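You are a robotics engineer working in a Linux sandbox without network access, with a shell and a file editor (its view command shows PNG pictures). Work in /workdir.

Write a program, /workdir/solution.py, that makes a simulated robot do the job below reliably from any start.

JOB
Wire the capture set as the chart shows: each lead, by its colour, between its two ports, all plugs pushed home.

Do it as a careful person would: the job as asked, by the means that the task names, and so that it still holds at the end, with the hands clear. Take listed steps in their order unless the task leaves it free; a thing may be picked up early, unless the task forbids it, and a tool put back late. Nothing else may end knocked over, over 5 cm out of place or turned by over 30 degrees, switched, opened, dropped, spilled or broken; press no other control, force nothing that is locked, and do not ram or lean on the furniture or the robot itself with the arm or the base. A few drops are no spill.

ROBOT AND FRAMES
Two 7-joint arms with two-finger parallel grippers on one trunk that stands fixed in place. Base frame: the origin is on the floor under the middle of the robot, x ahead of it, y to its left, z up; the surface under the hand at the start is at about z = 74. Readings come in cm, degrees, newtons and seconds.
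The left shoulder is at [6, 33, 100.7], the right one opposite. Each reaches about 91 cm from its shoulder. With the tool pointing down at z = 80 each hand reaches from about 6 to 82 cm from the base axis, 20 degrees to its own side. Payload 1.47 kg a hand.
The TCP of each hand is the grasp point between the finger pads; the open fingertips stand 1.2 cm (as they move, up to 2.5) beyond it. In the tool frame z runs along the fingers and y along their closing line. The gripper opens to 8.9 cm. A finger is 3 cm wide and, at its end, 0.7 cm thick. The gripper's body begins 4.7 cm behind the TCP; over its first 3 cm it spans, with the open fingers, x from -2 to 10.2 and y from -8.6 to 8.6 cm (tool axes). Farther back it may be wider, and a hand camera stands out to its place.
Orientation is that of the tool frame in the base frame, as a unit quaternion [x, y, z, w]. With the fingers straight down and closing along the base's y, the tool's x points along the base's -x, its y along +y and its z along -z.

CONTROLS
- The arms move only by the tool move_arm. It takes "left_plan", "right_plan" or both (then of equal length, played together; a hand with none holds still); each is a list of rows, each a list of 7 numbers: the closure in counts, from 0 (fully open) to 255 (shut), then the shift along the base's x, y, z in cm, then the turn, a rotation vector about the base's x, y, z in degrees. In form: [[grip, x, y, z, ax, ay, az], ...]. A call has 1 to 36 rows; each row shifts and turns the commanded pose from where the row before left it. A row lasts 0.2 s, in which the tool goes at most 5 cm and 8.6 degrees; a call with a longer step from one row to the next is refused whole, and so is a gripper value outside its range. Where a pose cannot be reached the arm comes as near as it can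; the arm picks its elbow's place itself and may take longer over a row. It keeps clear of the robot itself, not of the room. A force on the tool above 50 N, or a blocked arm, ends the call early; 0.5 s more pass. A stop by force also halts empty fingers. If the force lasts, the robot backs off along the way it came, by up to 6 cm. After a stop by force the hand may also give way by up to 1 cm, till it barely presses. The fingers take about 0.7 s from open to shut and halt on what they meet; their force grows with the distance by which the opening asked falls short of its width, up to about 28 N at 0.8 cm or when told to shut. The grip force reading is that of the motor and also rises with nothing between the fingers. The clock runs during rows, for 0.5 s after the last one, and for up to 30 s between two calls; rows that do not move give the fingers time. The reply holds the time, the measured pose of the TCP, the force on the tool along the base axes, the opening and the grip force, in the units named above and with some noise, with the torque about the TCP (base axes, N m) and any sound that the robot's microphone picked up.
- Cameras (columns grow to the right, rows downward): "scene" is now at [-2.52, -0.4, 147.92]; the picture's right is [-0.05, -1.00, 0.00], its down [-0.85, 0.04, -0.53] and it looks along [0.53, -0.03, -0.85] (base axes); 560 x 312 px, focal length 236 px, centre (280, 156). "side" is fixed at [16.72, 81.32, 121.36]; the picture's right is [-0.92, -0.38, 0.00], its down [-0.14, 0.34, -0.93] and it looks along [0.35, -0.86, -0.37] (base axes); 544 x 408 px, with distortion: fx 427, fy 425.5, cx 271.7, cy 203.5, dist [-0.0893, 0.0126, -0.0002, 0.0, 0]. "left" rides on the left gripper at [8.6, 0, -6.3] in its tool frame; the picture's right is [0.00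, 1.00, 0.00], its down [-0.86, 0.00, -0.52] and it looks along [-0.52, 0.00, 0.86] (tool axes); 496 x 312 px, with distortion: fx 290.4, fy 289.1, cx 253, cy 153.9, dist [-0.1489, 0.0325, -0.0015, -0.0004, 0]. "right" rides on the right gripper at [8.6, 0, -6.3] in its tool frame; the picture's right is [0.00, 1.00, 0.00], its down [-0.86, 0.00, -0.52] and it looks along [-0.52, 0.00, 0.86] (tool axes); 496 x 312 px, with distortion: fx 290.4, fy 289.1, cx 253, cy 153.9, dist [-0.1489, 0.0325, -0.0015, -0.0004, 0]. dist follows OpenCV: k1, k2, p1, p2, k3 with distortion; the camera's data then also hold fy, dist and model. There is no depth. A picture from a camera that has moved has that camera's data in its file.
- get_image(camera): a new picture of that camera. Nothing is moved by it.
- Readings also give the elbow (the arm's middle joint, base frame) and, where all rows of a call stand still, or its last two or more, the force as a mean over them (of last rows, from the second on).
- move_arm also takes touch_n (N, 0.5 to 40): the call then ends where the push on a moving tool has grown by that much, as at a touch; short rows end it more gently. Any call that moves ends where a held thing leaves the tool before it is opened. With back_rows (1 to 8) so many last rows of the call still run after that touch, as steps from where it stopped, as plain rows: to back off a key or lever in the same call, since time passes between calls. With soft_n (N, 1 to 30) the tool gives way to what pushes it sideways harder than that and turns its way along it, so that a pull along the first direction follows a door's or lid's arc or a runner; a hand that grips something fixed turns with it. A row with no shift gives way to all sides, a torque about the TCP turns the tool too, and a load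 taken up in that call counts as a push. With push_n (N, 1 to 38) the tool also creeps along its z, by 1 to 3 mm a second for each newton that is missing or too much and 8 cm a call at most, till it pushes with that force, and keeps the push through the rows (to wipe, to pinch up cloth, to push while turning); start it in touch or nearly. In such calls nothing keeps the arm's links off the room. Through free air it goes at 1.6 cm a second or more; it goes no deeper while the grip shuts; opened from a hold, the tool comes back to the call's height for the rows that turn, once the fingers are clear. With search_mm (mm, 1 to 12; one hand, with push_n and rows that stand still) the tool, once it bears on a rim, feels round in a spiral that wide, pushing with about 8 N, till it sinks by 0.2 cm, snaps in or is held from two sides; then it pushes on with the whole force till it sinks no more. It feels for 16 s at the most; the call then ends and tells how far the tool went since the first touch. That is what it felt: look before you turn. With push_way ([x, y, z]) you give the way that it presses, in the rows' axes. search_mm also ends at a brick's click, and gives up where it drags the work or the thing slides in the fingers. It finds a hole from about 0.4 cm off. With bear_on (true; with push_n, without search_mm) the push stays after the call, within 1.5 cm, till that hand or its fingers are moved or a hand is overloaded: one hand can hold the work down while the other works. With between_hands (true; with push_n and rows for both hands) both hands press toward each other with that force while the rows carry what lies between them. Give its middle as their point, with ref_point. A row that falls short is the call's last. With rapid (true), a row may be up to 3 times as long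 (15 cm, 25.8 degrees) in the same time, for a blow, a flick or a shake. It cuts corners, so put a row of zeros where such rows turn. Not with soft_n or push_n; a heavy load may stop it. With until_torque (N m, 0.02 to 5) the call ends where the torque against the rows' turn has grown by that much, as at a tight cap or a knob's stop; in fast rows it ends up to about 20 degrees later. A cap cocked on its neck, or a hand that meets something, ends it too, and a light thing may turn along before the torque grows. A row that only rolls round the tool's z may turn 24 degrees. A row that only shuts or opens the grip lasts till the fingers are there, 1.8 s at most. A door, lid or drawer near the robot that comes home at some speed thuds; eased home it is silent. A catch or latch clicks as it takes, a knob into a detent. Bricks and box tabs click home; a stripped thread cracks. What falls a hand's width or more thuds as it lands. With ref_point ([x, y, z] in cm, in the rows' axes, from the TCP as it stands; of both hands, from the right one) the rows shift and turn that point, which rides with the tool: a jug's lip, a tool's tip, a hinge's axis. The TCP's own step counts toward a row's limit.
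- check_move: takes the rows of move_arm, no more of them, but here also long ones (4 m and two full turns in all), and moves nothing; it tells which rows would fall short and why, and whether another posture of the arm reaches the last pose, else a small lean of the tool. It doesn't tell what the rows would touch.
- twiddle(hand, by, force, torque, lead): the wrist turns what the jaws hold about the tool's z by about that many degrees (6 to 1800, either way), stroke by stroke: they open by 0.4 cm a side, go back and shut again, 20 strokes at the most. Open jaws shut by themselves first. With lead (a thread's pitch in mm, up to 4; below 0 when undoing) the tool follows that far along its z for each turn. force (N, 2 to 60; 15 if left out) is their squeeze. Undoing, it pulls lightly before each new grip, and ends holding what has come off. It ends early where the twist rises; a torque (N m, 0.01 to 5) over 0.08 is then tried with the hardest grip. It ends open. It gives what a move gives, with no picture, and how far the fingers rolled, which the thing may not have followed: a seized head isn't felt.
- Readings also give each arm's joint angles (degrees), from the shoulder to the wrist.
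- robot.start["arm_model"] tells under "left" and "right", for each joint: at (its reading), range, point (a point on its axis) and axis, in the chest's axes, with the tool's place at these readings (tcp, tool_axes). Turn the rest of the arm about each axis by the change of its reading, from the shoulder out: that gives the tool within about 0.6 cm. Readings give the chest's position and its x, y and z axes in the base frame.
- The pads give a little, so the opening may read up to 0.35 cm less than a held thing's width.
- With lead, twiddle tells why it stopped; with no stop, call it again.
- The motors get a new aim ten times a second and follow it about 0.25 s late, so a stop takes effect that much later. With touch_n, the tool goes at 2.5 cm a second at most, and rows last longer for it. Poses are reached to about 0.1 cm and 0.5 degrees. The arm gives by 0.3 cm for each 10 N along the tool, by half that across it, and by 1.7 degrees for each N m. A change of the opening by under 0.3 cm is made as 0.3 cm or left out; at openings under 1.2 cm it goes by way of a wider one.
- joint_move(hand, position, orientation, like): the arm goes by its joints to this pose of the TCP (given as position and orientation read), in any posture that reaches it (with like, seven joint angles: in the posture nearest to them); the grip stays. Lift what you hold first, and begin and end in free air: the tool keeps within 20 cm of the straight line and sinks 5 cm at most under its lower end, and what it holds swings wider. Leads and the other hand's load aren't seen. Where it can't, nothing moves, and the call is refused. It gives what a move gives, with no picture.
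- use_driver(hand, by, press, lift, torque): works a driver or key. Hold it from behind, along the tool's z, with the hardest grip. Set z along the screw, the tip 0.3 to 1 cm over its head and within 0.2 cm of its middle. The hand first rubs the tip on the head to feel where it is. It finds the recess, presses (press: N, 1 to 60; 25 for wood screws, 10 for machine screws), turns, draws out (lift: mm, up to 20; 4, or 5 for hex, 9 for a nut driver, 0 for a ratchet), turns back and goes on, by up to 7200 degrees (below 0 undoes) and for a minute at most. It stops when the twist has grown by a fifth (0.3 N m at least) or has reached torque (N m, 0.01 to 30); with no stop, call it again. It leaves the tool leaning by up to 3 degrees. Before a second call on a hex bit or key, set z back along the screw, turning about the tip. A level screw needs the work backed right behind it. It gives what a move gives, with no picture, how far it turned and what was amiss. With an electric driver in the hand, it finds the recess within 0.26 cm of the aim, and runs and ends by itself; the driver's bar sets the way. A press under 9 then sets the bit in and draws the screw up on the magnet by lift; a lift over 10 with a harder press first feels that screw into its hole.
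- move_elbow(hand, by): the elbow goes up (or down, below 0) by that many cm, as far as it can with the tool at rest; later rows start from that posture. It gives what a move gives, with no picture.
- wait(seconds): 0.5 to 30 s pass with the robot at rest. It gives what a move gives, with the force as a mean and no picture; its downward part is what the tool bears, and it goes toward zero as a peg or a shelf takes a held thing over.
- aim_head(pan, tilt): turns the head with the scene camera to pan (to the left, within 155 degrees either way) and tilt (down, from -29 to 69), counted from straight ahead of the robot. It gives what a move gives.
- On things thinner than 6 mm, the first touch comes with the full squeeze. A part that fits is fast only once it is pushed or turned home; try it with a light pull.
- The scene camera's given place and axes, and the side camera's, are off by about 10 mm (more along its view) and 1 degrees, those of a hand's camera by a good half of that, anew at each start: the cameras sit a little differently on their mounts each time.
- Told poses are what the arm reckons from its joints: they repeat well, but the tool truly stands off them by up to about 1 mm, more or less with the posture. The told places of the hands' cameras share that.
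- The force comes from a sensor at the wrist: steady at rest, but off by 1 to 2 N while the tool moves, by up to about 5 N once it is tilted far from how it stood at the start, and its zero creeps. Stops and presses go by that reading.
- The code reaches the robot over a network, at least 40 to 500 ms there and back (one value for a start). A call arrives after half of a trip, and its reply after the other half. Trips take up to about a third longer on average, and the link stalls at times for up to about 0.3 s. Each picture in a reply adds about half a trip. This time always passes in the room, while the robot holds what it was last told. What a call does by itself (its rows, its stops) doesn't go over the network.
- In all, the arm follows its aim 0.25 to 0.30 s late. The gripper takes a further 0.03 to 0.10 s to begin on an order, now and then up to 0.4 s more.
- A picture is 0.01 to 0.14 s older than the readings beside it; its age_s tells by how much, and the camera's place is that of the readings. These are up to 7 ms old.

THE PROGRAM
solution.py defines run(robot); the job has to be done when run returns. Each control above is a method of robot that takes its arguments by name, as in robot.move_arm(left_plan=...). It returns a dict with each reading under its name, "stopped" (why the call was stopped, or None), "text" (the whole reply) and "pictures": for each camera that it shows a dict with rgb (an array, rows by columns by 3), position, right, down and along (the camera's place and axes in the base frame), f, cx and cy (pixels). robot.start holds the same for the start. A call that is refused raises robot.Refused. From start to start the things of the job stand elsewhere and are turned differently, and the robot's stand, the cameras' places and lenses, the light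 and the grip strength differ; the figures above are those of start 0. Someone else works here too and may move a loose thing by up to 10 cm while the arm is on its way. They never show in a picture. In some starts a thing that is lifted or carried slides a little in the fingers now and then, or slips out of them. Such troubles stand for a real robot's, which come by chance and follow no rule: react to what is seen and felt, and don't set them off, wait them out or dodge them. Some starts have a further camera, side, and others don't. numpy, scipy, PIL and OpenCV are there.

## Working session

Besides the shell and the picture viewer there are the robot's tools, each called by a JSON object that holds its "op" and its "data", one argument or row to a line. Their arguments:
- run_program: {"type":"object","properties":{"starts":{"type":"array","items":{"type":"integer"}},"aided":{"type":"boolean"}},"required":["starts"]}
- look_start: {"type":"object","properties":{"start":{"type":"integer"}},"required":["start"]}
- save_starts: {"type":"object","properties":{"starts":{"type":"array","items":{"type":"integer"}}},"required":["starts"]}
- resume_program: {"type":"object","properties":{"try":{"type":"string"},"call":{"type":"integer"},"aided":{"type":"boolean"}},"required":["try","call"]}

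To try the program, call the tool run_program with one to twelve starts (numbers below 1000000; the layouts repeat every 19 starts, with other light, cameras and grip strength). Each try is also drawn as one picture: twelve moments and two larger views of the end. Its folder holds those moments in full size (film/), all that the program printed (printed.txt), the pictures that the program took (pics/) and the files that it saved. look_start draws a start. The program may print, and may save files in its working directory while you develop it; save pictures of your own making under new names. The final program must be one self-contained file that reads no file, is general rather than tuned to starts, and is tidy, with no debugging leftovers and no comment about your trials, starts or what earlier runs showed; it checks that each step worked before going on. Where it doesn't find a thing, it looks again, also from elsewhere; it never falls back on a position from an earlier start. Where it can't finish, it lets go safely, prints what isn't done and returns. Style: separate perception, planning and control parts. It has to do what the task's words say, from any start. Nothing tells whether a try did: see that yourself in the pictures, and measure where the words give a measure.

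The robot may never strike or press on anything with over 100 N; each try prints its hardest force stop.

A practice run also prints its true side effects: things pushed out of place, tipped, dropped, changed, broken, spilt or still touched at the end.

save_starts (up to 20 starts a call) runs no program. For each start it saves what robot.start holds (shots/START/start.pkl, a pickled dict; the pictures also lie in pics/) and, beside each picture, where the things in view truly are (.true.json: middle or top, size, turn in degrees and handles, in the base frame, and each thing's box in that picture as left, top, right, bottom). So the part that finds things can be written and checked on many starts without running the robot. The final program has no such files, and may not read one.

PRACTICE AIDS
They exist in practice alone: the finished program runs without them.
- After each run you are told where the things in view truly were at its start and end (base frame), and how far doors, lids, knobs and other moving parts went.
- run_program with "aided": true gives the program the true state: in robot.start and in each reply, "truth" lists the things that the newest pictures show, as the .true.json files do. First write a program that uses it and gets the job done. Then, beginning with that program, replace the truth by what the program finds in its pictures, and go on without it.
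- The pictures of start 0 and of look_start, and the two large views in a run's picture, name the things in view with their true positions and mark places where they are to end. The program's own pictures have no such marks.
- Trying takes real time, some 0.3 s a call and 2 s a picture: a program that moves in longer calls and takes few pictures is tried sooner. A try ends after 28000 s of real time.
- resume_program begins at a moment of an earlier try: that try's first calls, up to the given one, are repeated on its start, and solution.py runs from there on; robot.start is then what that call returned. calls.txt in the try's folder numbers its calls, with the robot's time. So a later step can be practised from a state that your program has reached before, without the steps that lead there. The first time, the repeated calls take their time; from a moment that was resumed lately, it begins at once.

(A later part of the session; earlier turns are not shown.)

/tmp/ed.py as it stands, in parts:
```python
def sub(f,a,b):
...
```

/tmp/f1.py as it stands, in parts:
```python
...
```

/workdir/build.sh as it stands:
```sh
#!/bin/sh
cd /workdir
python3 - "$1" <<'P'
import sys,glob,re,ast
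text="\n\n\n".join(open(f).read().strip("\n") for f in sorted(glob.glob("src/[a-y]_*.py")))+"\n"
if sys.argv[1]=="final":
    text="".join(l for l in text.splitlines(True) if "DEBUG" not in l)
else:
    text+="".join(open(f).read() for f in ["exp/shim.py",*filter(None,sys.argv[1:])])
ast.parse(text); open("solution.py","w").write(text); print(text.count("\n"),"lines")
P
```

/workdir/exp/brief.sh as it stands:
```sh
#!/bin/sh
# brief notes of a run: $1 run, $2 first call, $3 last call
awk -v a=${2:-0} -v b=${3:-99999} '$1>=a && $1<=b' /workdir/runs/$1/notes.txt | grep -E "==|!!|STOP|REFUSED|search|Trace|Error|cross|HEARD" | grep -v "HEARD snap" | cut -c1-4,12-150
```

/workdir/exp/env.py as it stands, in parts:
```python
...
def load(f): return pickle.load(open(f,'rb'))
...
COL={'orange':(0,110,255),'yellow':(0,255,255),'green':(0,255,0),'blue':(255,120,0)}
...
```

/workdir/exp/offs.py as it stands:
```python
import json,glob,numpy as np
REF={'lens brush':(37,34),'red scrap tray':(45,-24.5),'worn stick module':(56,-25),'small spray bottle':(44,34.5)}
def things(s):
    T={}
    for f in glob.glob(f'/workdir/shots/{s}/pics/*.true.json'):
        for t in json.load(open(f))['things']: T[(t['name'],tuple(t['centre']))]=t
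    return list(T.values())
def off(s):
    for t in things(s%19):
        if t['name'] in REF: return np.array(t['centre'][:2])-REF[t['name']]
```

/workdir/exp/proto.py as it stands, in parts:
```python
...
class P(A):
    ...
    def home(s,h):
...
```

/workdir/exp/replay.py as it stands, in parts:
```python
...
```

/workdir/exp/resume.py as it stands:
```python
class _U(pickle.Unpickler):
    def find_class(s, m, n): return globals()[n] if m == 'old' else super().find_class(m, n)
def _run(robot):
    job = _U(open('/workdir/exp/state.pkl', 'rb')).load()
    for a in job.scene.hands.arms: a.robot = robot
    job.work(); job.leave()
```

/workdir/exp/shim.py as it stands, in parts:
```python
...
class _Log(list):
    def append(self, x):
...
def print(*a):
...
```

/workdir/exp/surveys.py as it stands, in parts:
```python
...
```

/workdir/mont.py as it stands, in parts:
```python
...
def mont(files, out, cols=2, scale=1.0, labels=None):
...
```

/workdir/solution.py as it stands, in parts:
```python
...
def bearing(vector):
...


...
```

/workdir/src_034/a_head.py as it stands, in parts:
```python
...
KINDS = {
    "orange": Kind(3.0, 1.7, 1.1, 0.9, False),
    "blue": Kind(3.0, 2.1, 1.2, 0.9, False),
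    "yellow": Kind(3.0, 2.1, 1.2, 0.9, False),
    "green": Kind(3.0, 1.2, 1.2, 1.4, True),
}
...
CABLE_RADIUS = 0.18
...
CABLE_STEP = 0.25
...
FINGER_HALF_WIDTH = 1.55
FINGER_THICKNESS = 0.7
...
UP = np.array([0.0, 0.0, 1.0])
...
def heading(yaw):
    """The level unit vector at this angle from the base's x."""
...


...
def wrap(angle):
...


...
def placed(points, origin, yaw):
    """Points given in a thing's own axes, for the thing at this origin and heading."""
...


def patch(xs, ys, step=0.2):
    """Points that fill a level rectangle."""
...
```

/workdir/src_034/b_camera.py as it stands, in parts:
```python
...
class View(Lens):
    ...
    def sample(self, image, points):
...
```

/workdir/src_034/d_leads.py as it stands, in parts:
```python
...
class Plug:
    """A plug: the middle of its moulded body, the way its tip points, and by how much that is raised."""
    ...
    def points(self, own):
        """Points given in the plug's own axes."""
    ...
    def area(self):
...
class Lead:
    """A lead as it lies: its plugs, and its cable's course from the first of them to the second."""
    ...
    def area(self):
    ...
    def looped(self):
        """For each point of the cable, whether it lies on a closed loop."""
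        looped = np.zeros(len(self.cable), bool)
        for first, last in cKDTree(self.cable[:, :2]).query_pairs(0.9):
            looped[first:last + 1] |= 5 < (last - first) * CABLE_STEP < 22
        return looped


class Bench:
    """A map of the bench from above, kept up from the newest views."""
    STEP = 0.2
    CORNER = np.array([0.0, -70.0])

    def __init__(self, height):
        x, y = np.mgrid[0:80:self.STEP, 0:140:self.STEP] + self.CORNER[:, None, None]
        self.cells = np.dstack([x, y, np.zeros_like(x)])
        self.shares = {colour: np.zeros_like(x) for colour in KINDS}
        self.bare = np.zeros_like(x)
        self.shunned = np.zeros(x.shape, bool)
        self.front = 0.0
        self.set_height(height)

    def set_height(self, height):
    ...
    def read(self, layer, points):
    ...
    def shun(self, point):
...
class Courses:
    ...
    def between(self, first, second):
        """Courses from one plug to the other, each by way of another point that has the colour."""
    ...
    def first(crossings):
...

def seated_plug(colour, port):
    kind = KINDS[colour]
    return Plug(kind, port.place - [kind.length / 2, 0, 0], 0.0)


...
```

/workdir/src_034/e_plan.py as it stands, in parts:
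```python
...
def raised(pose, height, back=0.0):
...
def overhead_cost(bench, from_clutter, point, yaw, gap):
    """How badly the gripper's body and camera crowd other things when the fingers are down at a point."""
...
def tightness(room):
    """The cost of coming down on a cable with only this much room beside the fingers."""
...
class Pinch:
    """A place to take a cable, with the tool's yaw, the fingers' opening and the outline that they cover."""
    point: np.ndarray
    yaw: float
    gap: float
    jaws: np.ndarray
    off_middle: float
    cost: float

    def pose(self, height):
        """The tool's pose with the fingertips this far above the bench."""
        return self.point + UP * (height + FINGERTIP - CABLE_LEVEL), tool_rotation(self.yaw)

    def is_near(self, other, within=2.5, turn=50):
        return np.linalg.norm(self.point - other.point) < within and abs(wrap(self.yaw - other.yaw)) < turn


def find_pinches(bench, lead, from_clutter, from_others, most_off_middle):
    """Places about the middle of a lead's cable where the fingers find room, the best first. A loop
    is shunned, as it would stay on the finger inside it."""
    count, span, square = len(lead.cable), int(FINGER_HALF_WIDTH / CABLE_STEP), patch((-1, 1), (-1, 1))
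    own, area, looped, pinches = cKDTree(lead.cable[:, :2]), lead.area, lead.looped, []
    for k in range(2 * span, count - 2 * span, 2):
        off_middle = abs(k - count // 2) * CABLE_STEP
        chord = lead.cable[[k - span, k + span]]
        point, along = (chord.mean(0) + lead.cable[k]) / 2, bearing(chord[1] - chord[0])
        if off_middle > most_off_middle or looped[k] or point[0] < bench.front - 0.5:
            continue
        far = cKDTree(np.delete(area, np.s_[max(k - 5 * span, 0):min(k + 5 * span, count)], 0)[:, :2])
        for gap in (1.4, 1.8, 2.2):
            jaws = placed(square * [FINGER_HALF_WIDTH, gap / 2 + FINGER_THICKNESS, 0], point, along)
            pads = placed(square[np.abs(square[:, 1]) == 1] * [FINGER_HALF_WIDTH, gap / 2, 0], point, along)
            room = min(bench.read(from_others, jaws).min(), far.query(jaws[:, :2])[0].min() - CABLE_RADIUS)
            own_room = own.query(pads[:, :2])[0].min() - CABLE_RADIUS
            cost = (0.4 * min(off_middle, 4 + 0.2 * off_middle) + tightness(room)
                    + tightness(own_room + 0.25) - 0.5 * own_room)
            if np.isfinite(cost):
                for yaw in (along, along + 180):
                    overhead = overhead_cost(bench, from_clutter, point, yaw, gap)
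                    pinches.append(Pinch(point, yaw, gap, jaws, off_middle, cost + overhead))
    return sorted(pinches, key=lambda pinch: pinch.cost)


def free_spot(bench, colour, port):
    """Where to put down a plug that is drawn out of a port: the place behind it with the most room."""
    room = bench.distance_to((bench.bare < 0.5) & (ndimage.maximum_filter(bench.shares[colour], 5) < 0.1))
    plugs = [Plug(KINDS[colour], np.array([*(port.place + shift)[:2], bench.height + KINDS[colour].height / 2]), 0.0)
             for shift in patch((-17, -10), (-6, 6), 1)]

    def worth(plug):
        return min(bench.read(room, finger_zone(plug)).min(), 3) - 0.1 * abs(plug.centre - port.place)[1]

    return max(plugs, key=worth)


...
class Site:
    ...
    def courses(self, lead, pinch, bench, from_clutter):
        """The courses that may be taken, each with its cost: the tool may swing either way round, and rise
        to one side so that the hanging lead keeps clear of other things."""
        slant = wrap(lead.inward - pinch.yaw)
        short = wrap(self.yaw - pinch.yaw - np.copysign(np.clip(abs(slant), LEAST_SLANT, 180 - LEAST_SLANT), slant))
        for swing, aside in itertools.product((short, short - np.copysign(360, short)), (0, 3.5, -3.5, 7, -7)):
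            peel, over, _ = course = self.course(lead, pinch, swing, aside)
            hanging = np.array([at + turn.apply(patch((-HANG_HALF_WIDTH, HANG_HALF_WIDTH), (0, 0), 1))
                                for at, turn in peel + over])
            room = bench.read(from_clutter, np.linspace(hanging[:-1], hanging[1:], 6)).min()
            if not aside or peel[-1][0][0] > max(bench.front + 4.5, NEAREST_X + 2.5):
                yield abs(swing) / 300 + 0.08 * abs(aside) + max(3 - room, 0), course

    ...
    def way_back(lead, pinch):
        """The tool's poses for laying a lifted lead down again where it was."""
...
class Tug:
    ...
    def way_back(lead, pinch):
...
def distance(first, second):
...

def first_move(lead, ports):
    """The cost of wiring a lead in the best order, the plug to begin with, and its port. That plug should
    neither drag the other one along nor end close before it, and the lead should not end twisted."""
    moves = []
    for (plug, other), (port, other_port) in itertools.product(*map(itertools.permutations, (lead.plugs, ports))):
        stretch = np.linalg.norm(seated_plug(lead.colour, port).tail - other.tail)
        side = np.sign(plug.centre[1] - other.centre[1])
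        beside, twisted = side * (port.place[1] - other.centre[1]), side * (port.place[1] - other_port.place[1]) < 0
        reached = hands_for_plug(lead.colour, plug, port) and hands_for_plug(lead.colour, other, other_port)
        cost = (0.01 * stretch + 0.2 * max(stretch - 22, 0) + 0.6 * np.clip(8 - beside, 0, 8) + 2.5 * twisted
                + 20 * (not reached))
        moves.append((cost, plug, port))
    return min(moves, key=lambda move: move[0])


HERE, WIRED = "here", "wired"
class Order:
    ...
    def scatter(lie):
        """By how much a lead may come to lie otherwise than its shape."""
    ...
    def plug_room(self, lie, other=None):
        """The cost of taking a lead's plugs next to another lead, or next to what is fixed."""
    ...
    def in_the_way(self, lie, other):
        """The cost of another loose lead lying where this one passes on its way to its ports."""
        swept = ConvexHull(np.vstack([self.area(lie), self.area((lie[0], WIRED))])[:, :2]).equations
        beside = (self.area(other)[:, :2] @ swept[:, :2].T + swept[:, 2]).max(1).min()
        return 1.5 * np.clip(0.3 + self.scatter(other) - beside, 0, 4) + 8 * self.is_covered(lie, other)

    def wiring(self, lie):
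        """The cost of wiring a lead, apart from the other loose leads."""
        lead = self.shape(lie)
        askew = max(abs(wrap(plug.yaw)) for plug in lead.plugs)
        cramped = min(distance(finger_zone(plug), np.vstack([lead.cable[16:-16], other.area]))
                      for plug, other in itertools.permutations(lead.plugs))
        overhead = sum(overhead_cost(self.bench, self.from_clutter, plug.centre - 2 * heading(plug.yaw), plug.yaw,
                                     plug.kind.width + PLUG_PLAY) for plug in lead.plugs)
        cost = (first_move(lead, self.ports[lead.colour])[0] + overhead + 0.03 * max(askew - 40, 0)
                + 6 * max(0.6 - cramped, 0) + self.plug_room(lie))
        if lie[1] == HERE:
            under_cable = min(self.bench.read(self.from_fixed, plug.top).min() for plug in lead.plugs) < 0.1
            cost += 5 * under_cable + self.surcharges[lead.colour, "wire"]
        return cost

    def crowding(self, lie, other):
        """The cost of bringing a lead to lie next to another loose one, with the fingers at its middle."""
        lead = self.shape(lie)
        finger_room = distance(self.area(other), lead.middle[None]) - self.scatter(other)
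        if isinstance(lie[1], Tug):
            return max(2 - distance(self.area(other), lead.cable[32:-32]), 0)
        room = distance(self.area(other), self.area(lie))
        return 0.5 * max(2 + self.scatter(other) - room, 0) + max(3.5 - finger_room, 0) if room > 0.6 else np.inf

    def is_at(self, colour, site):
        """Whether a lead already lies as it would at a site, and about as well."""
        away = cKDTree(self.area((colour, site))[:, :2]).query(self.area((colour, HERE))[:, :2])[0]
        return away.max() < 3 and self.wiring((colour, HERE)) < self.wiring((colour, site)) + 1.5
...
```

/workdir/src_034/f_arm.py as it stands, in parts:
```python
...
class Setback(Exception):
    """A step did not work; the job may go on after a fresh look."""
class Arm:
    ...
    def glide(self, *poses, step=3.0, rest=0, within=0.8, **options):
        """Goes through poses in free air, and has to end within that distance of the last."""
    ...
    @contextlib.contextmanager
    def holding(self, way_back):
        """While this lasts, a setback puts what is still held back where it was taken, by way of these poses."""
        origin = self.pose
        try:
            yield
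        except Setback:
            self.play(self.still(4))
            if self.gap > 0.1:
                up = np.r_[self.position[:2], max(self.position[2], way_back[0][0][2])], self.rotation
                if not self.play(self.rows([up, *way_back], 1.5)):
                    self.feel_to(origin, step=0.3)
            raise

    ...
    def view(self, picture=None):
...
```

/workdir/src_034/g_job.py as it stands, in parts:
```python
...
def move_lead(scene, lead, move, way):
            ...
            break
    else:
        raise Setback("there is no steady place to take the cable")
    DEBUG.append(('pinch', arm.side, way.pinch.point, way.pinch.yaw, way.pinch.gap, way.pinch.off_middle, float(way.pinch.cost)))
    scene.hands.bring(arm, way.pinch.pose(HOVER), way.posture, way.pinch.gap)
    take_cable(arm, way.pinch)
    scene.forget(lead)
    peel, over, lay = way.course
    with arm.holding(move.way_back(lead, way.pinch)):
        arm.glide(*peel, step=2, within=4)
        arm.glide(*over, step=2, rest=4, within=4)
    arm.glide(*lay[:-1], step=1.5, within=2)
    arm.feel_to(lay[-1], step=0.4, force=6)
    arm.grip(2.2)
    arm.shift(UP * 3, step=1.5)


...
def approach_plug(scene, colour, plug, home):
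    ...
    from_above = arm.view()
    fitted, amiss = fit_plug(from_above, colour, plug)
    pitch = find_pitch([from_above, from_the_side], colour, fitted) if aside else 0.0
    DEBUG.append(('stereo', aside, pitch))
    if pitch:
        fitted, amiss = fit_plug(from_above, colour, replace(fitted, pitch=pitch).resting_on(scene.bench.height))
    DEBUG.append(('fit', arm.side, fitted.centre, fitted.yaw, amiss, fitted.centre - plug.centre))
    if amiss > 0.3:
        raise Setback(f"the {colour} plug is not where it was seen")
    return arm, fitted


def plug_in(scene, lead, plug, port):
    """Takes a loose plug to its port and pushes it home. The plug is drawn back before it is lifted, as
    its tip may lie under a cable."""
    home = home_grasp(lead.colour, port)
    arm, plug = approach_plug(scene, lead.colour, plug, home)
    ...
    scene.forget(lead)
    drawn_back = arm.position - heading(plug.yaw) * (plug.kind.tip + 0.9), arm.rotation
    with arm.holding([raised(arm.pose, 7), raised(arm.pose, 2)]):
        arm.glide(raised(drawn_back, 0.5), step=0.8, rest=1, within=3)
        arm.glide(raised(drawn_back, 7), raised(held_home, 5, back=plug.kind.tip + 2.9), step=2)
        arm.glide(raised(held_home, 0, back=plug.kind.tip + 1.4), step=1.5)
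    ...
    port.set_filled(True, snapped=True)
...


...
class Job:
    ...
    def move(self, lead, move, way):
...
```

```bash
cd /workdir; (for r in runs/034_*; do b=$(basename $r); [ -f exp/leads_$b.pkl ] || echo $b; done | xargs -P 2 -I{} python3 /tmp/f1.py src_034 {} > /tmp/f1.log 2>&1 &) ; cat > /tmp/f2.py <<'E'
exec(open('/workdir/exp/env.py').read())
np.set_printoptions(precision=1,suppress=True,linewidth=200)
ims=[];labs=[]
for f in sorted(glob.glob('/workdir/exp/leads_*.pkl')):
    for k,L in load(f):
        for c,(cable,pl) in L.items():
            l=Lead(c,[Plug(KINDS[c],*p) for p in pl],cable)
            if l.is_looped:
                lo=cable[l.looped][:,:2]; d=lo-lo.mean(0); u,s,vt=np.linalg.svd(d); ext=np.ptp(d@vt.T,axis=0)
                idx=np.flatnonzero(l.looped)
                print(f[-18:-4],k,c,len(cable)*.25,idx[0]*.25,idx[-1]*.25,ext)
                im=np.zeros((240,240,3),np.uint8); o=l.area.mean(0)
                P=lambda p:np.round(np.c_[120-(np.atleast_2d(p)[:,1]-o[1])*9,120-(np.atleast_2d(p)[:,0]-o[0])*9]).astype(np.int32)
                cv2.polylines(im,[P(cable)],False,COL[c],1)
                for p in l.plugs: cv2.arrowedLine(im,tuple(P(p.tail)[0].tolist()),tuple(P(p.centre+2*heading(p.yaw))[0].tolist()),(255,255,255),1)
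                ims.append(im); labs.append(f'{f[-8:-4]}:{k}')
mont(ims[:36],'/workdir/v/a.png',6,1.0,labs[:36])
E
python3 /tmp/f2.py
```

```text
_034_start2022 104 orange 34.25 14.75 24.25 [4.2 1.5]
_034_start2022 135 orange 34.5 14.75 24.75 [4.4 1.5]
_034_start2022 157 orange 34.75 13.0 26.75 [6.2 1.7]
_034_start2022 187 orange 34.5 9.25 20.0 [4.8 1.5]
_034_start2022 217 orange 34.5 8.5 20.75 [5.5 1.7]
_034_start2022 249 orange 34.5 7.75 21.5 [6.1 1.7]
_034_start2022 282 orange 34.5 13.75 25.75 [5.4 1.7]
_034_start2022 302 orange 34.0 12.75 26.25 [6.1 1.7]
_034_start2022 332 orange 35.0 12.75 27.0 [6.5 1.7]
_034_start2022 363 orange 34.5 13.25 26.25 [5.9 1.5]
_034_start2022 380 orange 35.0 15.0 25.0 [4.4 1.5]
_034_start2022 402 orange 35.5 16.0 25.0 [3.9 1.5]
_034_start2022 427 orange 35.0 15.5 24.5 [3.9 1.5]
_034_start2022 452 orange 34.75 15.5 24.25 [3.7 1.5]
_034_start2022 477 orange 35.5 16.25 24.75 [3.6 1.7]
_034_start2022 494 orange 35.0 15.75 25.0 [3.9 1.6]
_034_start2022 511 orange 35.0 10.5 18.75 [3.6 1.5]
_034_start2022 528 orange 34.5 10.5 18.5 [3.3 1.5]
_034_start2022 545 orange 34.5 10.25 18.5 [3.3 1.7]
_034_start2022 557 orange 35.0 10.25 18.5 [3.7 1.5]
```

View /workdir/v/a.png

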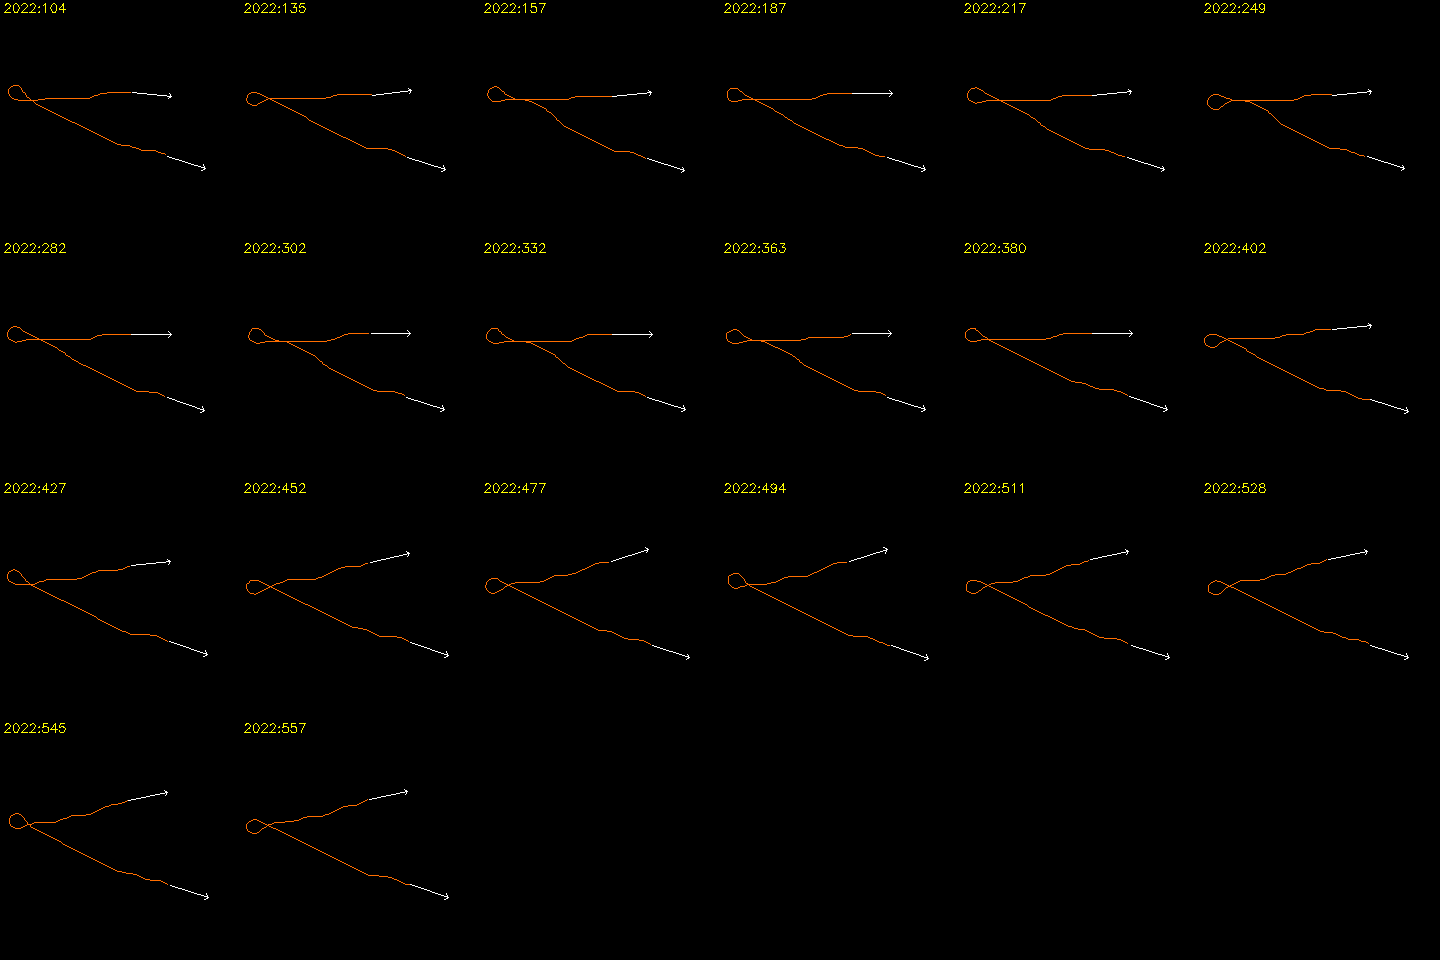

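```bash
cd /workdir; head -8 runs/035_start2022/notes.txt | cut -c1-160; grep -n "YAW\|SLANT" runs/035_start2022/solution.py | tail -4; grep -n "relay(job\|Pinch(np" runs/035_start2022/solution.py; sh exp/brief.sh 034_start2024; python3 - <<'E'
exec(open('/workdir/exp/env.py').read())
np.set_printoptions(precision=1,suppress=True,linewidth=200)
for k,L in load('/workdir/exp/leads_034_start2022.pkl')[2:12]:
    cable,pl=L['orange']; l=Lead('orange',[Plug(KINDS['orange'],*p) for p in pl],cable); lo=cable[l.looped]; end=lo[len(lo)//2]
    print(k,end,bearing((lo[0]+lo[-1])/2-end),l.middle,l.inward)
E
```

```text
   6  754.4 survey o:[[24, -42, -108], [32, -38, -90]]
  14  770.2 gap 0.32
  29  802.6 survey o:[[33, 8, 0], [29, 5, -30]]
  29  802.6 5.16 1 O
  29  802.6 == PLUG orange [33.   8.4] 0 -> 18.4
  35  814.7 stereo -13 -2.36
  35  814.7 fit right [33.11  8.33 74.54] -2.41 0.02 [ 0.11 -0.07  0.06]
  39  824.7 gap 1.68 0.13
1044:        short = wrap(self.yaw - pinch.yaw - np.copysign(np.clip(abs(slant), LEAST_SLANT, 180 - LEAST_SLANT), slant))
2139:YAW, SLANT = 90, -90
2155:    pinch = Pinch(np.array([31.2, -23.4, sc.bench.height + CABLE_LEVEL]), YAW, 2.2, None, 2.0, 0)
2156:    relay(job, lead, pinch, Site(np.array([22, 14, sc.bench.height + CABLE_RADIUS]), 0.0), SLANT)
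2142:def relay(job, lead, pinch, site, slant):
2155:    pinch = Pinch(np.array([31.2, -23.4, sc.bench.height + CABLE_LEVEL]), YAW, 2.2, None, 2.0, 0)
2156:    relay(job, lead, pinch, Site(np.array([22, 14, sc.bench.height + CABLE_RADIUS]), 0.0), SLANT)
  55 cross ('green', 'orange') {('green', 'orange')}
  55 == MOVE b~-16,4
  76 == MOVE b@22,-12,0
 103 == MOVE b@26,-48,90
 124 == MOVE g@22,-18,0
 146 == PLUG green [ 39.  -23.4] -24 -> -24.4
 178 == PLUG green [ 38.8 -14.8] 36 -> -5.1
 210 == MOVE y@22,-12,0
 231 == PLUG orange [34.4  2.2] 6 -> 18.4
 262 == PLUG orange [36.  -1.6] -72 -> 7.6
 292 == MOVE y@22,10,0
 313 == PLUG yellow [39.6  5.4] -6 -> -14.3
 343 == PLUG yellow [38.2 12.2] 60 -> -0.9
 372 == MOVE b@22,10,0
 396 == PLUG blue [40.2  7.6] 6 -> 3.4
 407 STOP stopped in row 2 (right hand): the force on the tool passed its limit at 50 N (the readings are from after the stop); the commanded p
 409 STOP stopped in row 5 (right hand): the held thing left the tool; the commanded pose is now the measured one
 409 !! Setback: the right hand did not get where it was sent: stopped in row 2 (right hand): the force on the tool passed its limit at 50 N (t
 410 HEARD pop
 417 == MOVE b@22,8,0
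 438 == MOVE b@22,10,0
 458 == PLUG blue [39.2 15.2] -6 -> 13.7
 489 == PLUG blue [40.1  4. ] -24 -> 3.4
 513 == INSPECT
 528 !! Setback: the orange plug is not in its port.
 535 == PLUG orange [48.1  8. ] -12 -> 7.6
 560 == INSPECT
 596 !! Done: all plugs were seen home in their ports.
104 [ 32.1 -21.9  74.2] -113.6410596592634 [ 31.3 -23.8  74.2] -131.20542614857476
135 [ 30.8 -22.   74.2] -93.66790457478578 [ 31.2 -23.9  74.2] -131.3871970049472
157 [ 31.9 -22.1  74.2] -102.25881724921143 [ 31.  -24.1  74.2] -89.55498570052193
187 [ 32.  -22.   74.2] -104.67503529441287 [ 31.6 -24.1  74.2] -131.2936314341025
217 [ 31.9 -22.2  74.2] -104.8399111990878 [ 31.7 -24.3  74.2] -134.3170094987362
249 [ 30.9 -22.1  74.2] -93.2266417793244 [ 31.2 -24.1  74.2] -122.83842768063955
282 [ 31.9 -22.1  74.2] -102.30041601770492 [ 32.  -24.1  74.2] -134.5227426094729
302 [ 31.8 -22.3  74.2] -101.61990890434055 [ 31.  -24.1  74.2] -87.98497137230657
332 [ 31.9 -21.9  74.2] -101.83591845734455 [ 30.9 -23.6  74.2] -83.667945162363
363 [ 31.6 -22.   74.2] -100.41595078399295 [ 30.9 -23.8  74.2] -90.85022594403254
```

```bash
cd /workdir; cat /tmp/f1.log; python3 - <<'E'
exec(open('/tmp/ed.py').read())
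sub('d_leads.py','''        return looped


class Bench:''','''        return looped

    @property
    def fold(self):
        """A bend that stands upright shows as a loop too narrow for the cable to lie in, and turns the
        plugs on edge. Gives a point just inside its end and the way along it, or None."""
        if not self.is_looped:
            return None
        loop = self.cable[self.looped]
        centre = loop.mean(0)
        way = bearing(loop[0] + loop[-1] - 2 * centre)
        if np.ptp(loop @ heading(way + 90)) > 2.4:
            return None
        return centre + heading(way) * (((loop - centre) @ heading(way)).min() + 1.3), way


class Bench:''')
sub('e_plan.py','''    """A place to take a cable, with the tool's yaw, the fingers' opening and the outline that they cover."""
    point: np.ndarray
    yaw: float
    gap: float
    jaws: np.ndarray
    off_middle: float
''','''    """A place to take a cable, with the tool's yaw, the fingers' opening, the outline that they cover,
    and the way that the lead will hang out to when it is laid down."""
    point: np.ndarray
    yaw: float
    gap: float
    jaws: np.ndarray
    inward: float
    off_middle: float
''')
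between('e_plan.py','def find_pinches(','def free_spot(','''def cable_places(lead, most_off_middle):
    """Places about the middle of a lead's cable: each a point, the ways along the cable and into its bend,
    the distance from the middle, and the parts of the lead that lie farther on. A loop is shunned, as it
    would stay on the finger inside it, but a fold is taken by both its strands."""
    count, span, area, looped = len(lead.cable), int(FINGER_HALF_WIDTH / CABLE_STEP), lead.area, lead.looped

    def farther_on(k):
        return np.delete(area, np.s_[max(k - 5 * span, 0):min(k + 5 * span, count)], 0)

    for k in range(2 * span, count - 2 * span, 2):
        chord, off_middle = lead.cable[[k - span, k + span]], abs(k - count // 2) * CABLE_STEP
        if off_middle <= most_off_middle and not looped[k]:
            yield (chord.mean(0) + lead.cable[k]) / 2, bearing(chord[1] - chord[0]), lead.inward, off_middle, farther_on(k)
    if lead.fold:
        point, along = lead.fold
        yield point, along, along + 90, 2.0, farther_on(int(np.median(np.flatnonzero(looped))))


def find_pinches(bench, lead, from_clutter, from_others, most_off_middle):
    """The places on a lead's cable where the fingers find room, the best first."""
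    own, square, pinches = cKDTree(lead.cable[:, :2]), patch((-1, 1), (-1, 1)), []
    for point, along, inward, off_middle, rest in cable_places(lead, most_off_middle):
        far = cKDTree(rest[:, :2])
        for gap in (1.4, 1.8, 2.2) if point[0] >= bench.front - 0.5 else ():
            jaws = placed(square * [FINGER_HALF_WIDTH, gap / 2 + FINGER_THICKNESS, 0], point, along)
            pads = placed(square[np.abs(square[:, 1]) == 1] * [FINGER_HALF_WIDTH, gap / 2, 0], point, along)
            room = min(bench.read(from_others, jaws).min(), far.query(jaws[:, :2])[0].min() - CABLE_RADIUS)
            own_room = own.query(pads[:, :2])[0].min() - CABLE_RADIUS
            cost = (0.4 * min(off_middle, 4 + 0.2 * off_middle) + tightness(room)
                    + tightness(own_room + 0.25) - 0.5 * own_room)
            if np.isfinite(cost):
                for yaw in (along, along + 180):
                    overhead = overhead_cost(bench, from_clutter, point, yaw, gap)
                    pinches.append(Pinch(point, yaw, gap, jaws, inward, off_middle, cost + overhead))
    return sorted(pinches, key=lambda pinch: pinch.cost)


''')
sub('e_plan.py','slant = wrap(lead.inward - pinch.yaw)','slant = wrap(pinch.inward - pinch.yaw)')
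sub('e_plan.py','''        cost = (first_move(lead, self.ports[lead.colour])[0] + overhead + 0.03 * max(askew - 40, 0)
                + 6 * max(0.6 - cramped, 0) + self.plug_room(lie))''','''        on_edge = bool(lead.fold) and not KINDS[lead.colour].round_port
        cost = (first_move(lead, self.ports[lead.colour])[0] + overhead + 0.03 * max(askew - 40, 0)
                + 6 * max(0.6 - cramped, 0) + 8 * on_edge + self.plug_room(lie))''')
E
grep -n "Pinch(" src/*.py; python3 /tmp/f2.py | grep -v 2022; python3 /tmp/m.py 3 034_start2024:396 034_start2024:400 034_start2024:402
```

```text
034_start2014 421 12
034_start2016 443 13
src/e_plan.py:232:                    pinches.append(Pinch(point, yaw, gap, jaws, inward, off_middle, cost + overhead))
_034_start2014 51 green 34.5 8.75 31.0 [9.2 5.1]
_034_start2014 85 green 34.5 8.75 31.0 [9.2 5.2]
```

View /workdir/v/a.png

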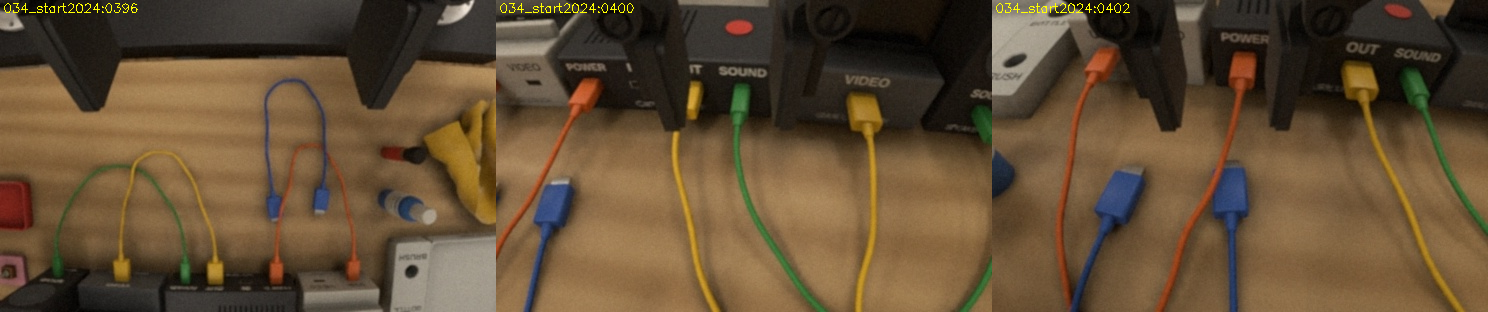

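```bash
cd /workdir; python3 - <<'E'
exec(open('/tmp/ed.py').read())
sub('d_leads.py','''def seated_plug(colour, port):''','''def is_under_cable(view, colour, plug):
    """Whether a near view shows another lead on a plug's upper side."""
    long, wide = plug.kind.length / 2, plug.kind.width / 2 - 0.1
    top = plug.points(patch((-long, long), (-wide, wide), 0.1) + UP * plug.kind.height / 2)
    others = np.max([view.shares[other] for other in KINDS if other != colour], axis=0) > 0.5
    return view.sample(1.0 * others, top).mean() > 0.007


def seated_plug(colour, port):''')
sub('g_job.py','''        raise Setback(f"the {colour} plug is not where it was seen")
''','''        raise Setback(f"the {colour} plug is not where it was seen")
    if is_under_cable(from_above, colour, fitted):
        scene.bench.shun(plug.centre)
        raise Setback(f"another lead lies on the {colour} plug")
''')
sub('f_arm.py','''    def holding(self, way_back):
        """While this lasts, a setback puts what is still held back where it was taken, by way of these poses."""
        origin = self.pose
        try:''','''    def holding(self, origin, way_back):
        """While this lasts, a setback puts what is still held back at its origin, by way of these poses."""
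        try:''')
sub('g_job.py','with arm.holding(move.way_back(lead, way.pinch)):','with arm.holding(arm.pose, move.way_back(lead, way.pinch)):')
sub('g_job.py','''    drawn_back = arm.position - heading(plug.yaw) * (plug.kind.tip + 0.9), arm.rotation
    with arm.holding([raised(arm.pose, 7), raised(arm.pose, 2)]):
        arm.glide(raised(drawn_back, 0.5), step=0.8, rest=1, within=3)
''','''    taken = arm.pose
    drawn_back = arm.position - heading(plug.yaw) * (plug.kind.tip + 0.9), arm.rotation
    with arm.holding(taken, [raised(taken, 0.5)]):
        arm.glide(raised(drawn_back, 0.5), step=0.4, within=3, touch_n=6)
        arm.glide(raised(drawn_back, 4), step=0.5, within=3, touch_n=6)
    with arm.holding(taken, [raised(taken, 7), raised(taken, 2)]):
''')
sub('g_job.py','''    """Takes a loose plug to its port and pushes it home. The plug is drawn back before it is lifted, as
    its tip may lie under a cable."""''','''    """Takes a loose plug to its port and pushes it home. The plug is drawn back before it is lifted, as
    its tip may lie under a cable, and it is put down again if it is felt to be caught."""''')
sub('e_plan.py','''def first_move(lead, ports):''','''def beside_hull(points, others):
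    """How far the others keep outside the points' convex hull; below zero where they reach into it."""
    edges = ConvexHull(points[:, :2]).equations
    return (others[:, :2] @ edges[:, :2].T + edges[:, 2]).max(1).min()


def first_move(lead, ports):''')
sub('e_plan.py','''        swept = ConvexHull(np.vstack([self.area(lie), self.area((lie[0], WIRED))])[:, :2]).equations
        beside = (self.area(other)[:, :2] @ swept[:, :2].T + swept[:, 2]).max(1).min()
''','''        beside = beside_hull(np.vstack([self.area(lie), self.area((lie[0], WIRED))]), self.area(other))
''')
sub('e_plan.py','''        room = distance(self.area(other), self.area(lie))
        return 0.5 * max(2 + self.scatter(other) - room, 0) + max(3.5 - finger_room, 0) if room > 0.6 else np.inf
''','''        room = distance(self.area(other), self.area(lie))
        if room < 0.6:
            return np.inf
        interleaved = beside_hull(self.area(lie), self.area(other)) < 0
        return 0.5 * max(2 + self.scatter(other) - room, 0) + max(3.5 - finger_room, 0) + 2 * interleaved
''')
E
cat /tmp/t1.py; cat /tmp/f1.log
```

```text
exec(open('/workdir/exp/scenes.py').read())
for run in sys.argv[1:] or LAY:
    j=job_of(run); sc=j.scene; sc.bench.front=sc.face-BENCH_DEPTH; t1=time.time(); DEBUG.clear()
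    sc.look_at_crossing=lambda *a:set()
    l,m,w=j.plan()
    print('L%d'%(int(run.split('t')[-1])%19),*DEBUG[-1],'%.1fs'%(time.time()-t1),w and (w.arm.side,w.pinch.off_middle,round(float(w.cost),2)),[d[1] for d in DEBUG if d[0]=='barred'],flush=True)
034_start2014 421 12
034_start2016 443 13
```

```bash
cd /workdir; cp exp/state_2022_357.pkl exp/state.pkl; ./build.sh exp/resume.py
```

```text
2192 lines
```

{"op": "resume_program", "data": {
  "try": "034_start2022",
  "call": 357
}}

```text
start 2022: the program ran to its end; ended at 1755 s after 565 calls; force stops 0; side effects: kit bottle tipped; kit brush tipped; picture: runs/037_start2022/film.png
truly, at the start (base frame, cm): orange lead middle [35.4, -1.8, 74.4]; orange plug middle [46.1, -6.1, 74.5], turned -124.0 degrees; orange plug middle [43.4, -10.1, 74.5], turned -125.0 degrees; blue lead middle [26.1, -12.9, 74.3]; blue plug middle [37.5, -14.8, 74.6], turned -111.0 degrees; blue plug middle [35.7, -19.2, 74.6], turned -111.0 degrees; yellow lead middle [32.2, 13.0, 74.5]; yellow plug middle [43.2, 17.3, 74.6], turned -79.0 degrees; yellow plug middle [43.5, 12.5, 74.6], turned -79.0 degrees; green lead middle [28.7, 6.3, 74.4]; green plug middle [40.2, 5.3, 74.6], turned -109.0 degrees; green plug middle [39.4, 0.5, 74.6], turned -103.0 degrees; small spray bottle middle [39.0, 24.5, 79.3], turned -90.0 degrees; lens brush middle [32.0, 24.0, 78.4], turned -90.0 degrees; red scrap tray middle [40.0, -34.5, 75.0], turned -90.0 degrees; worn stick module middle [51.0, -35.0, 76.0], turned -90.0 degrees
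truly, at the end (base frame, cm): orange lead middle [39.3, 12.1, 77.0]; orange plug middle [48.9, 7.5, 77.2], turned -90.0 degrees; orange plug middle [48.9, 18.4, 77.1], turned -90.0 degrees; blue lead middle [38.0, 8.4, 75.4]; blue plug middle [48.9, 13.6, 77.1], turned -90.0 degrees; blue plug middle [48.9, 3.3, 77.2], turned -90.0 degrees; yellow lead middle [38.2, -7.6, 75.6]; yellow plug middle [48.9, -0.9, 77.2], turned -90.0 degrees; yellow plug middle [49.0, -14.3, 77.2], turned -90.0 degrees; green lead middle [39.3, -14.6, 76.8]; green plug middle [49.2, -24.5, 77.2], turned -90.0 degrees; green plug middle [49.2, -5.1, 77.2], turned -38.0 degrees
Setback: the fingers did not get the plug squarely.
Setback: the fingers did not get the plug squarely.
Setback: the orange plug is not where it was seen.
Setback: the orange plug is not where it was seen.
Setback: the orange plug is not where it was seen.
Setback: the orange plug is not where it was seen.
Setback: the orange plug is not where it was seen.
Setback: the orange plug is not where it was seen.
Setback: the orange plug is not where it was seen.
Setback: the plug does not go into its port.
Done: all plugs were seen home in their ports.
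end 1755.0 565
```

```bash
cd /workdir; grep -vE "   step|   eased|tilt|felt" runs/037_start2022/notes.txt | cut -c1-170 | head -120
```

```text
   6  754.7 survey o:[[24, -42, -108], [32, -38, -90]]
   6  754.7 10.31 28 o@22,6,0 O
   6  754.7 == MOVE o@22,6,0
   9  759.6 pinch right [ 31.19 -23.6   74.23] 82.76 2.20 2.00 0.56
  13  770.1 down [0.06 0.07 0.07]
  15  772.5 gap 0.32
  27  802.7 survey o:[[35, -2, 0], [27, 0, 48]]
  27  802.7 9.01 1 O
  27  802.7 == PLUG orange [27.33  0.27] 48 -> 18.4
  33  815.4 stereo 13 0.00
  33  815.4 fit right [27.45  0.25 74.48] 47.92 0.15 [ 0.11 -0.02  0.  ]
  37  824.7 gap 1.72 0.24
  49  855.7 search [47.13 18.34 79.02] [-7.46  0.61  1.01] [0.29, -0.26, -0.43] ): it sank and bears again, or is held from two sides; the com
  64  886.8 search [47.35 18.41 79.13] [-7.97  0.47  0.91] [0.34, -0.02, -0.5] ): it sank and bears again, or is held from two sides; the com
  81  918.1 search [47.03 18.35 78.82] [-7.27  0.53  0.07] [0.24, -0.29, -0.55] ): it sank and bears again, or is held from two sides; the com
  96  949.8 search [47.76 18.3  79.51] [-7.57  0.61  0.06] [0.56, -0.31, -0.28] ): it sank and bears again, or is held from two sides; the com
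 100  955.4 HEARD snap
 104  960.5 seat 0.06 0.08 2.40 0.13
 110  971.3 survey o:[[44, 10, -114], [50, 20, 6]]
 110  971.3 == PLUG orange [44.2 10.3] -114 -> 7.5
 116  980.5 stereo -13 -31.50
 116  980.5 fit right [43.95 10.02 75.34] -108.08 0.14 [-0.25 -0.28  0.86]
 119  988.7 gap 1.12 -0.00
 119  988.7 !! Setback: the fingers did not get the plug squarely.
 127 1000.7 survey o:[[44, 10, -114], [50, 20, 6]]
 127 1000.7 == PLUG orange [44.4 10.2] -114 -> 7.5
 133 1009.9 stereo -13 -31.50
 133 1009.9 fit right [44.12  9.87 75.34] -106.56 0.16 [-0.28 -0.33  0.86]
 136 1018.2 gap 2.00 -0.12
 136 1018.2 !! Setback: the fingers did not get the plug squarely.
 144 1030.3 survey o:[[50, 20, 6], [45, 25, 78]]
 144 1030.3 == PLUG orange [45.  25.1] 78 -> 7.5
 151 1044.1 stereo 0 0.00
 151 1044.1 fit left [44.64 25.1  74.48] 97.90 0.59 [-0.36  0.    0.  ]
 151 1044.1 !! Setback: the orange plug is not where it was seen.
 158 1053.4 survey o:[[50, 20, 6], [46, 25, 114]]
 158 1053.4 == UNPLUG orange 18.4
 162 1059.4 seat -0.06 0.04 2.23 0.15
 165 1067.3 gap 1.72 0.01
 166 1069.5 HEARD pop
 176 1086.5 survey o:[[33, 9, -78], [33, 18, 0]]
 176 1086.5 25.13 1 O
 176 1086.5 == PLUG orange [33.  18.4] 0 -> 18.4
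 182 1095.4 stereo -13 0.00
 182 1095.4 fit left [33.06 18.27 74.48] -1.34 0.15 [ 0.06 -0.13  0.  ]
 186 1104.8 gap 1.72 0.30
 198 1124.4 HEARD snap
 202 1129.6 seat -0.02 -0.04 -0.01 0.02
 208 1137.1 survey o:[[50, 20, 0], [46, 25, 90]]
 208 1137.1 == PLUG orange [46.  24.8] 90 -> 7.5
 214 1145.2 stereo 0 0.00
 214 1145.2 fit left [45.67 32.43 74.48] 86.76 0.54 [-0.33  7.63  0.  ]
 214 1145.2 !! Setback: the orange plug is not where it was seen.
 221 1154.8 survey o:[[50, 20, 0], [46, 25, 90]]
 221 1154.8 == PLUG orange [46. 25.] 90 -> 7.5
 227 1163.2 stereo 0 0.00
 227 1163.2 fit left [45.8  32.65 74.48] 86.49 0.64 [-0.2   7.65  0.  ]
 227 1163.2 !! Setback: the orange plug is not where it was seen.
 234 1173.0 survey o:[[50, 20, 0], [46, 25, 90]]
 234 1173.0 == PLUG orange [46.  24.8] 90 -> 7.5
 240 1181.2 stereo 0 0.00
 240 1181.2 fit left [45.7  32.51 74.48] 87.15 0.57 [-0.3   7.71  0.  ]
 240 1181.2 !! Setback: the orange plug is not where it was seen.
 247 1190.9 survey o:[[50, 20, 0], [46, 25, 90]]
 247 1190.9 == UNPLUG orange 18.4
 251 1197.0 seat -0.03 -0.05 0.09 0.02
 254 1204.7 gap 1.68 0.00
 255 1206.9 HEARD pop
 265 1223.9 survey o:[[33, 18, 6], [34, 10, -66]]
 265 1223.9 24.08 1 O
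 265 1223.9 == PLUG orange [33.1 18.4] 6 -> 18.4
 271 1232.5 stereo -13 0.00
 271 1232.5 fit left [33.05 18.32 74.48] 2.08 0.07 [-0.05 -0.08  0.  ]
 275 1241.8 gap 1.72 0.24
 287 1261.6 HEARD snap
 291 1266.8 seat -0.05 -0.02 0.40 0.02
 297 1274.3 survey o:[[50, 20, 0], [46, 25, 90]]
 297 1274.3 == PLUG orange [45.6 25. ] 90 -> 7.5
 303 1282.4 stereo 0 0.00
 303 1282.4 fit left [44.32 32.13 74.48] 152.05 1.62 [-1.28  7.13  0.  ]
 303 1282.4 !! Setback: the orange plug is not where it was seen.
 310 1291.9 survey o:[[50, 20, 0], [46, 25, 90]]
 310 1291.9 == PLUG orange [45.5 24.8] 90 -> 7.5
 316 1300.1 stereo 0 0.00
 316 1300.1 fit left [41.12 32.04 74.48] 151.18 3.00 [-4.38  7.24  0.  ]
 316 1300.1 !! Setback: the orange plug is not where it was seen.
 323 1309.6 survey o:[[50, 20, 0], [46, 25, 90]]
 323 1309.6 == PLUG orange [45.6 25. ] 90 -> 7.5
 329 1317.9 stereo 0 0.00
 329 1317.9 fit left [45.1  32.74 74.48] 89.38 0.54 [-0.5   7.74  0.  ]
 329 1317.9 !! Setback: the orange plug is not where it was seen.
 336 1327.7 survey o:[[50, 20, 0], [46, 25, 90]]
 336 1327.7 == UNPLUG orange 18.4
 340 1333.7 seat -0.06 -0.02 0.10 0.02
 343 1341.6 gap 1.68 -0.01
 344 1343.8 HEARD pop
 354 1361.4 survey o:[[33, 19, 0], [34, 11, -54]]
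 354 1361.4 25.25 1 O
 354 1361.4 == PLUG orange [34.  11.2] -54 -> 7.5
 361 1372.9 stereo -13 -27.15
 361 1372.9 fit right [33.64 11.03 75.19] -50.62 0.05 [-0.36 -0.17  0.71]
 364 1381.2 gap 1.72 0.06
 375 1408.2 search [46.88  7.54 79.05] [-7.42 -0.4   0.14] [0.28, -0.09, -0.1] ): it sank and bears again, or is held from two sides; the com
 389 1434.1 search [46.94  7.56 79.01] [-8.19 -1.69  1.64] [0.19, -0.1, -0.38] ): it sank and bears again, or is held from two sides; the com
 403 1470.2 search [46.82  7.58 78.67] [-7.41 -0.45 -0.98] [0.27, 0.02, -0.48] 
 415 1497.0 search [47.38  7.54 79.52] [-7.69 -0.58  0.16] [0.4, -0.05, 0.02] ): it sank and bears again, or is held from two sides; the com
 429 1533.1 search [46.79  7.55 78.72] [-7.71 -0.59 -0.8 ] [0.29, -0.18, -0.24] 
 437 1548.2 !! Setback: the plug does not go into its port.
 445 1561.2 survey o:[[40, 10, -24], [33, 11, 42]]
 445 1561.2 15.11 9 o~16,4 O
 445 1561.2 == MOVE o~16,4
 448 1565.6 pinch right [28.08  9.03 74.23] 135.57 1.40 12.75 3.21
 452 1576.0 down [-0.01  0.05  0.08]
 454 1578.4 gap 0.32
 466 1593.8 survey o:[[42, 11, -18], [37, 10, 54]]
 466 1593.8 16.17 1 O
 466 1593.8 == PLUG orange [42.  10.9] -18 -> 18.4
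 472 1605.7 stereo -13 -11.09
 472 1605.7 fit right [42.06 10.75 74.76] -16.13 0.01 [ 0.06 -0.15  0.28]
 475 1614.2 gap 1.72 -0.01
```

```bash
cd /workdir; python3 exp/surveys.py 037_start2022 0 600
```

```text
(no output)
```

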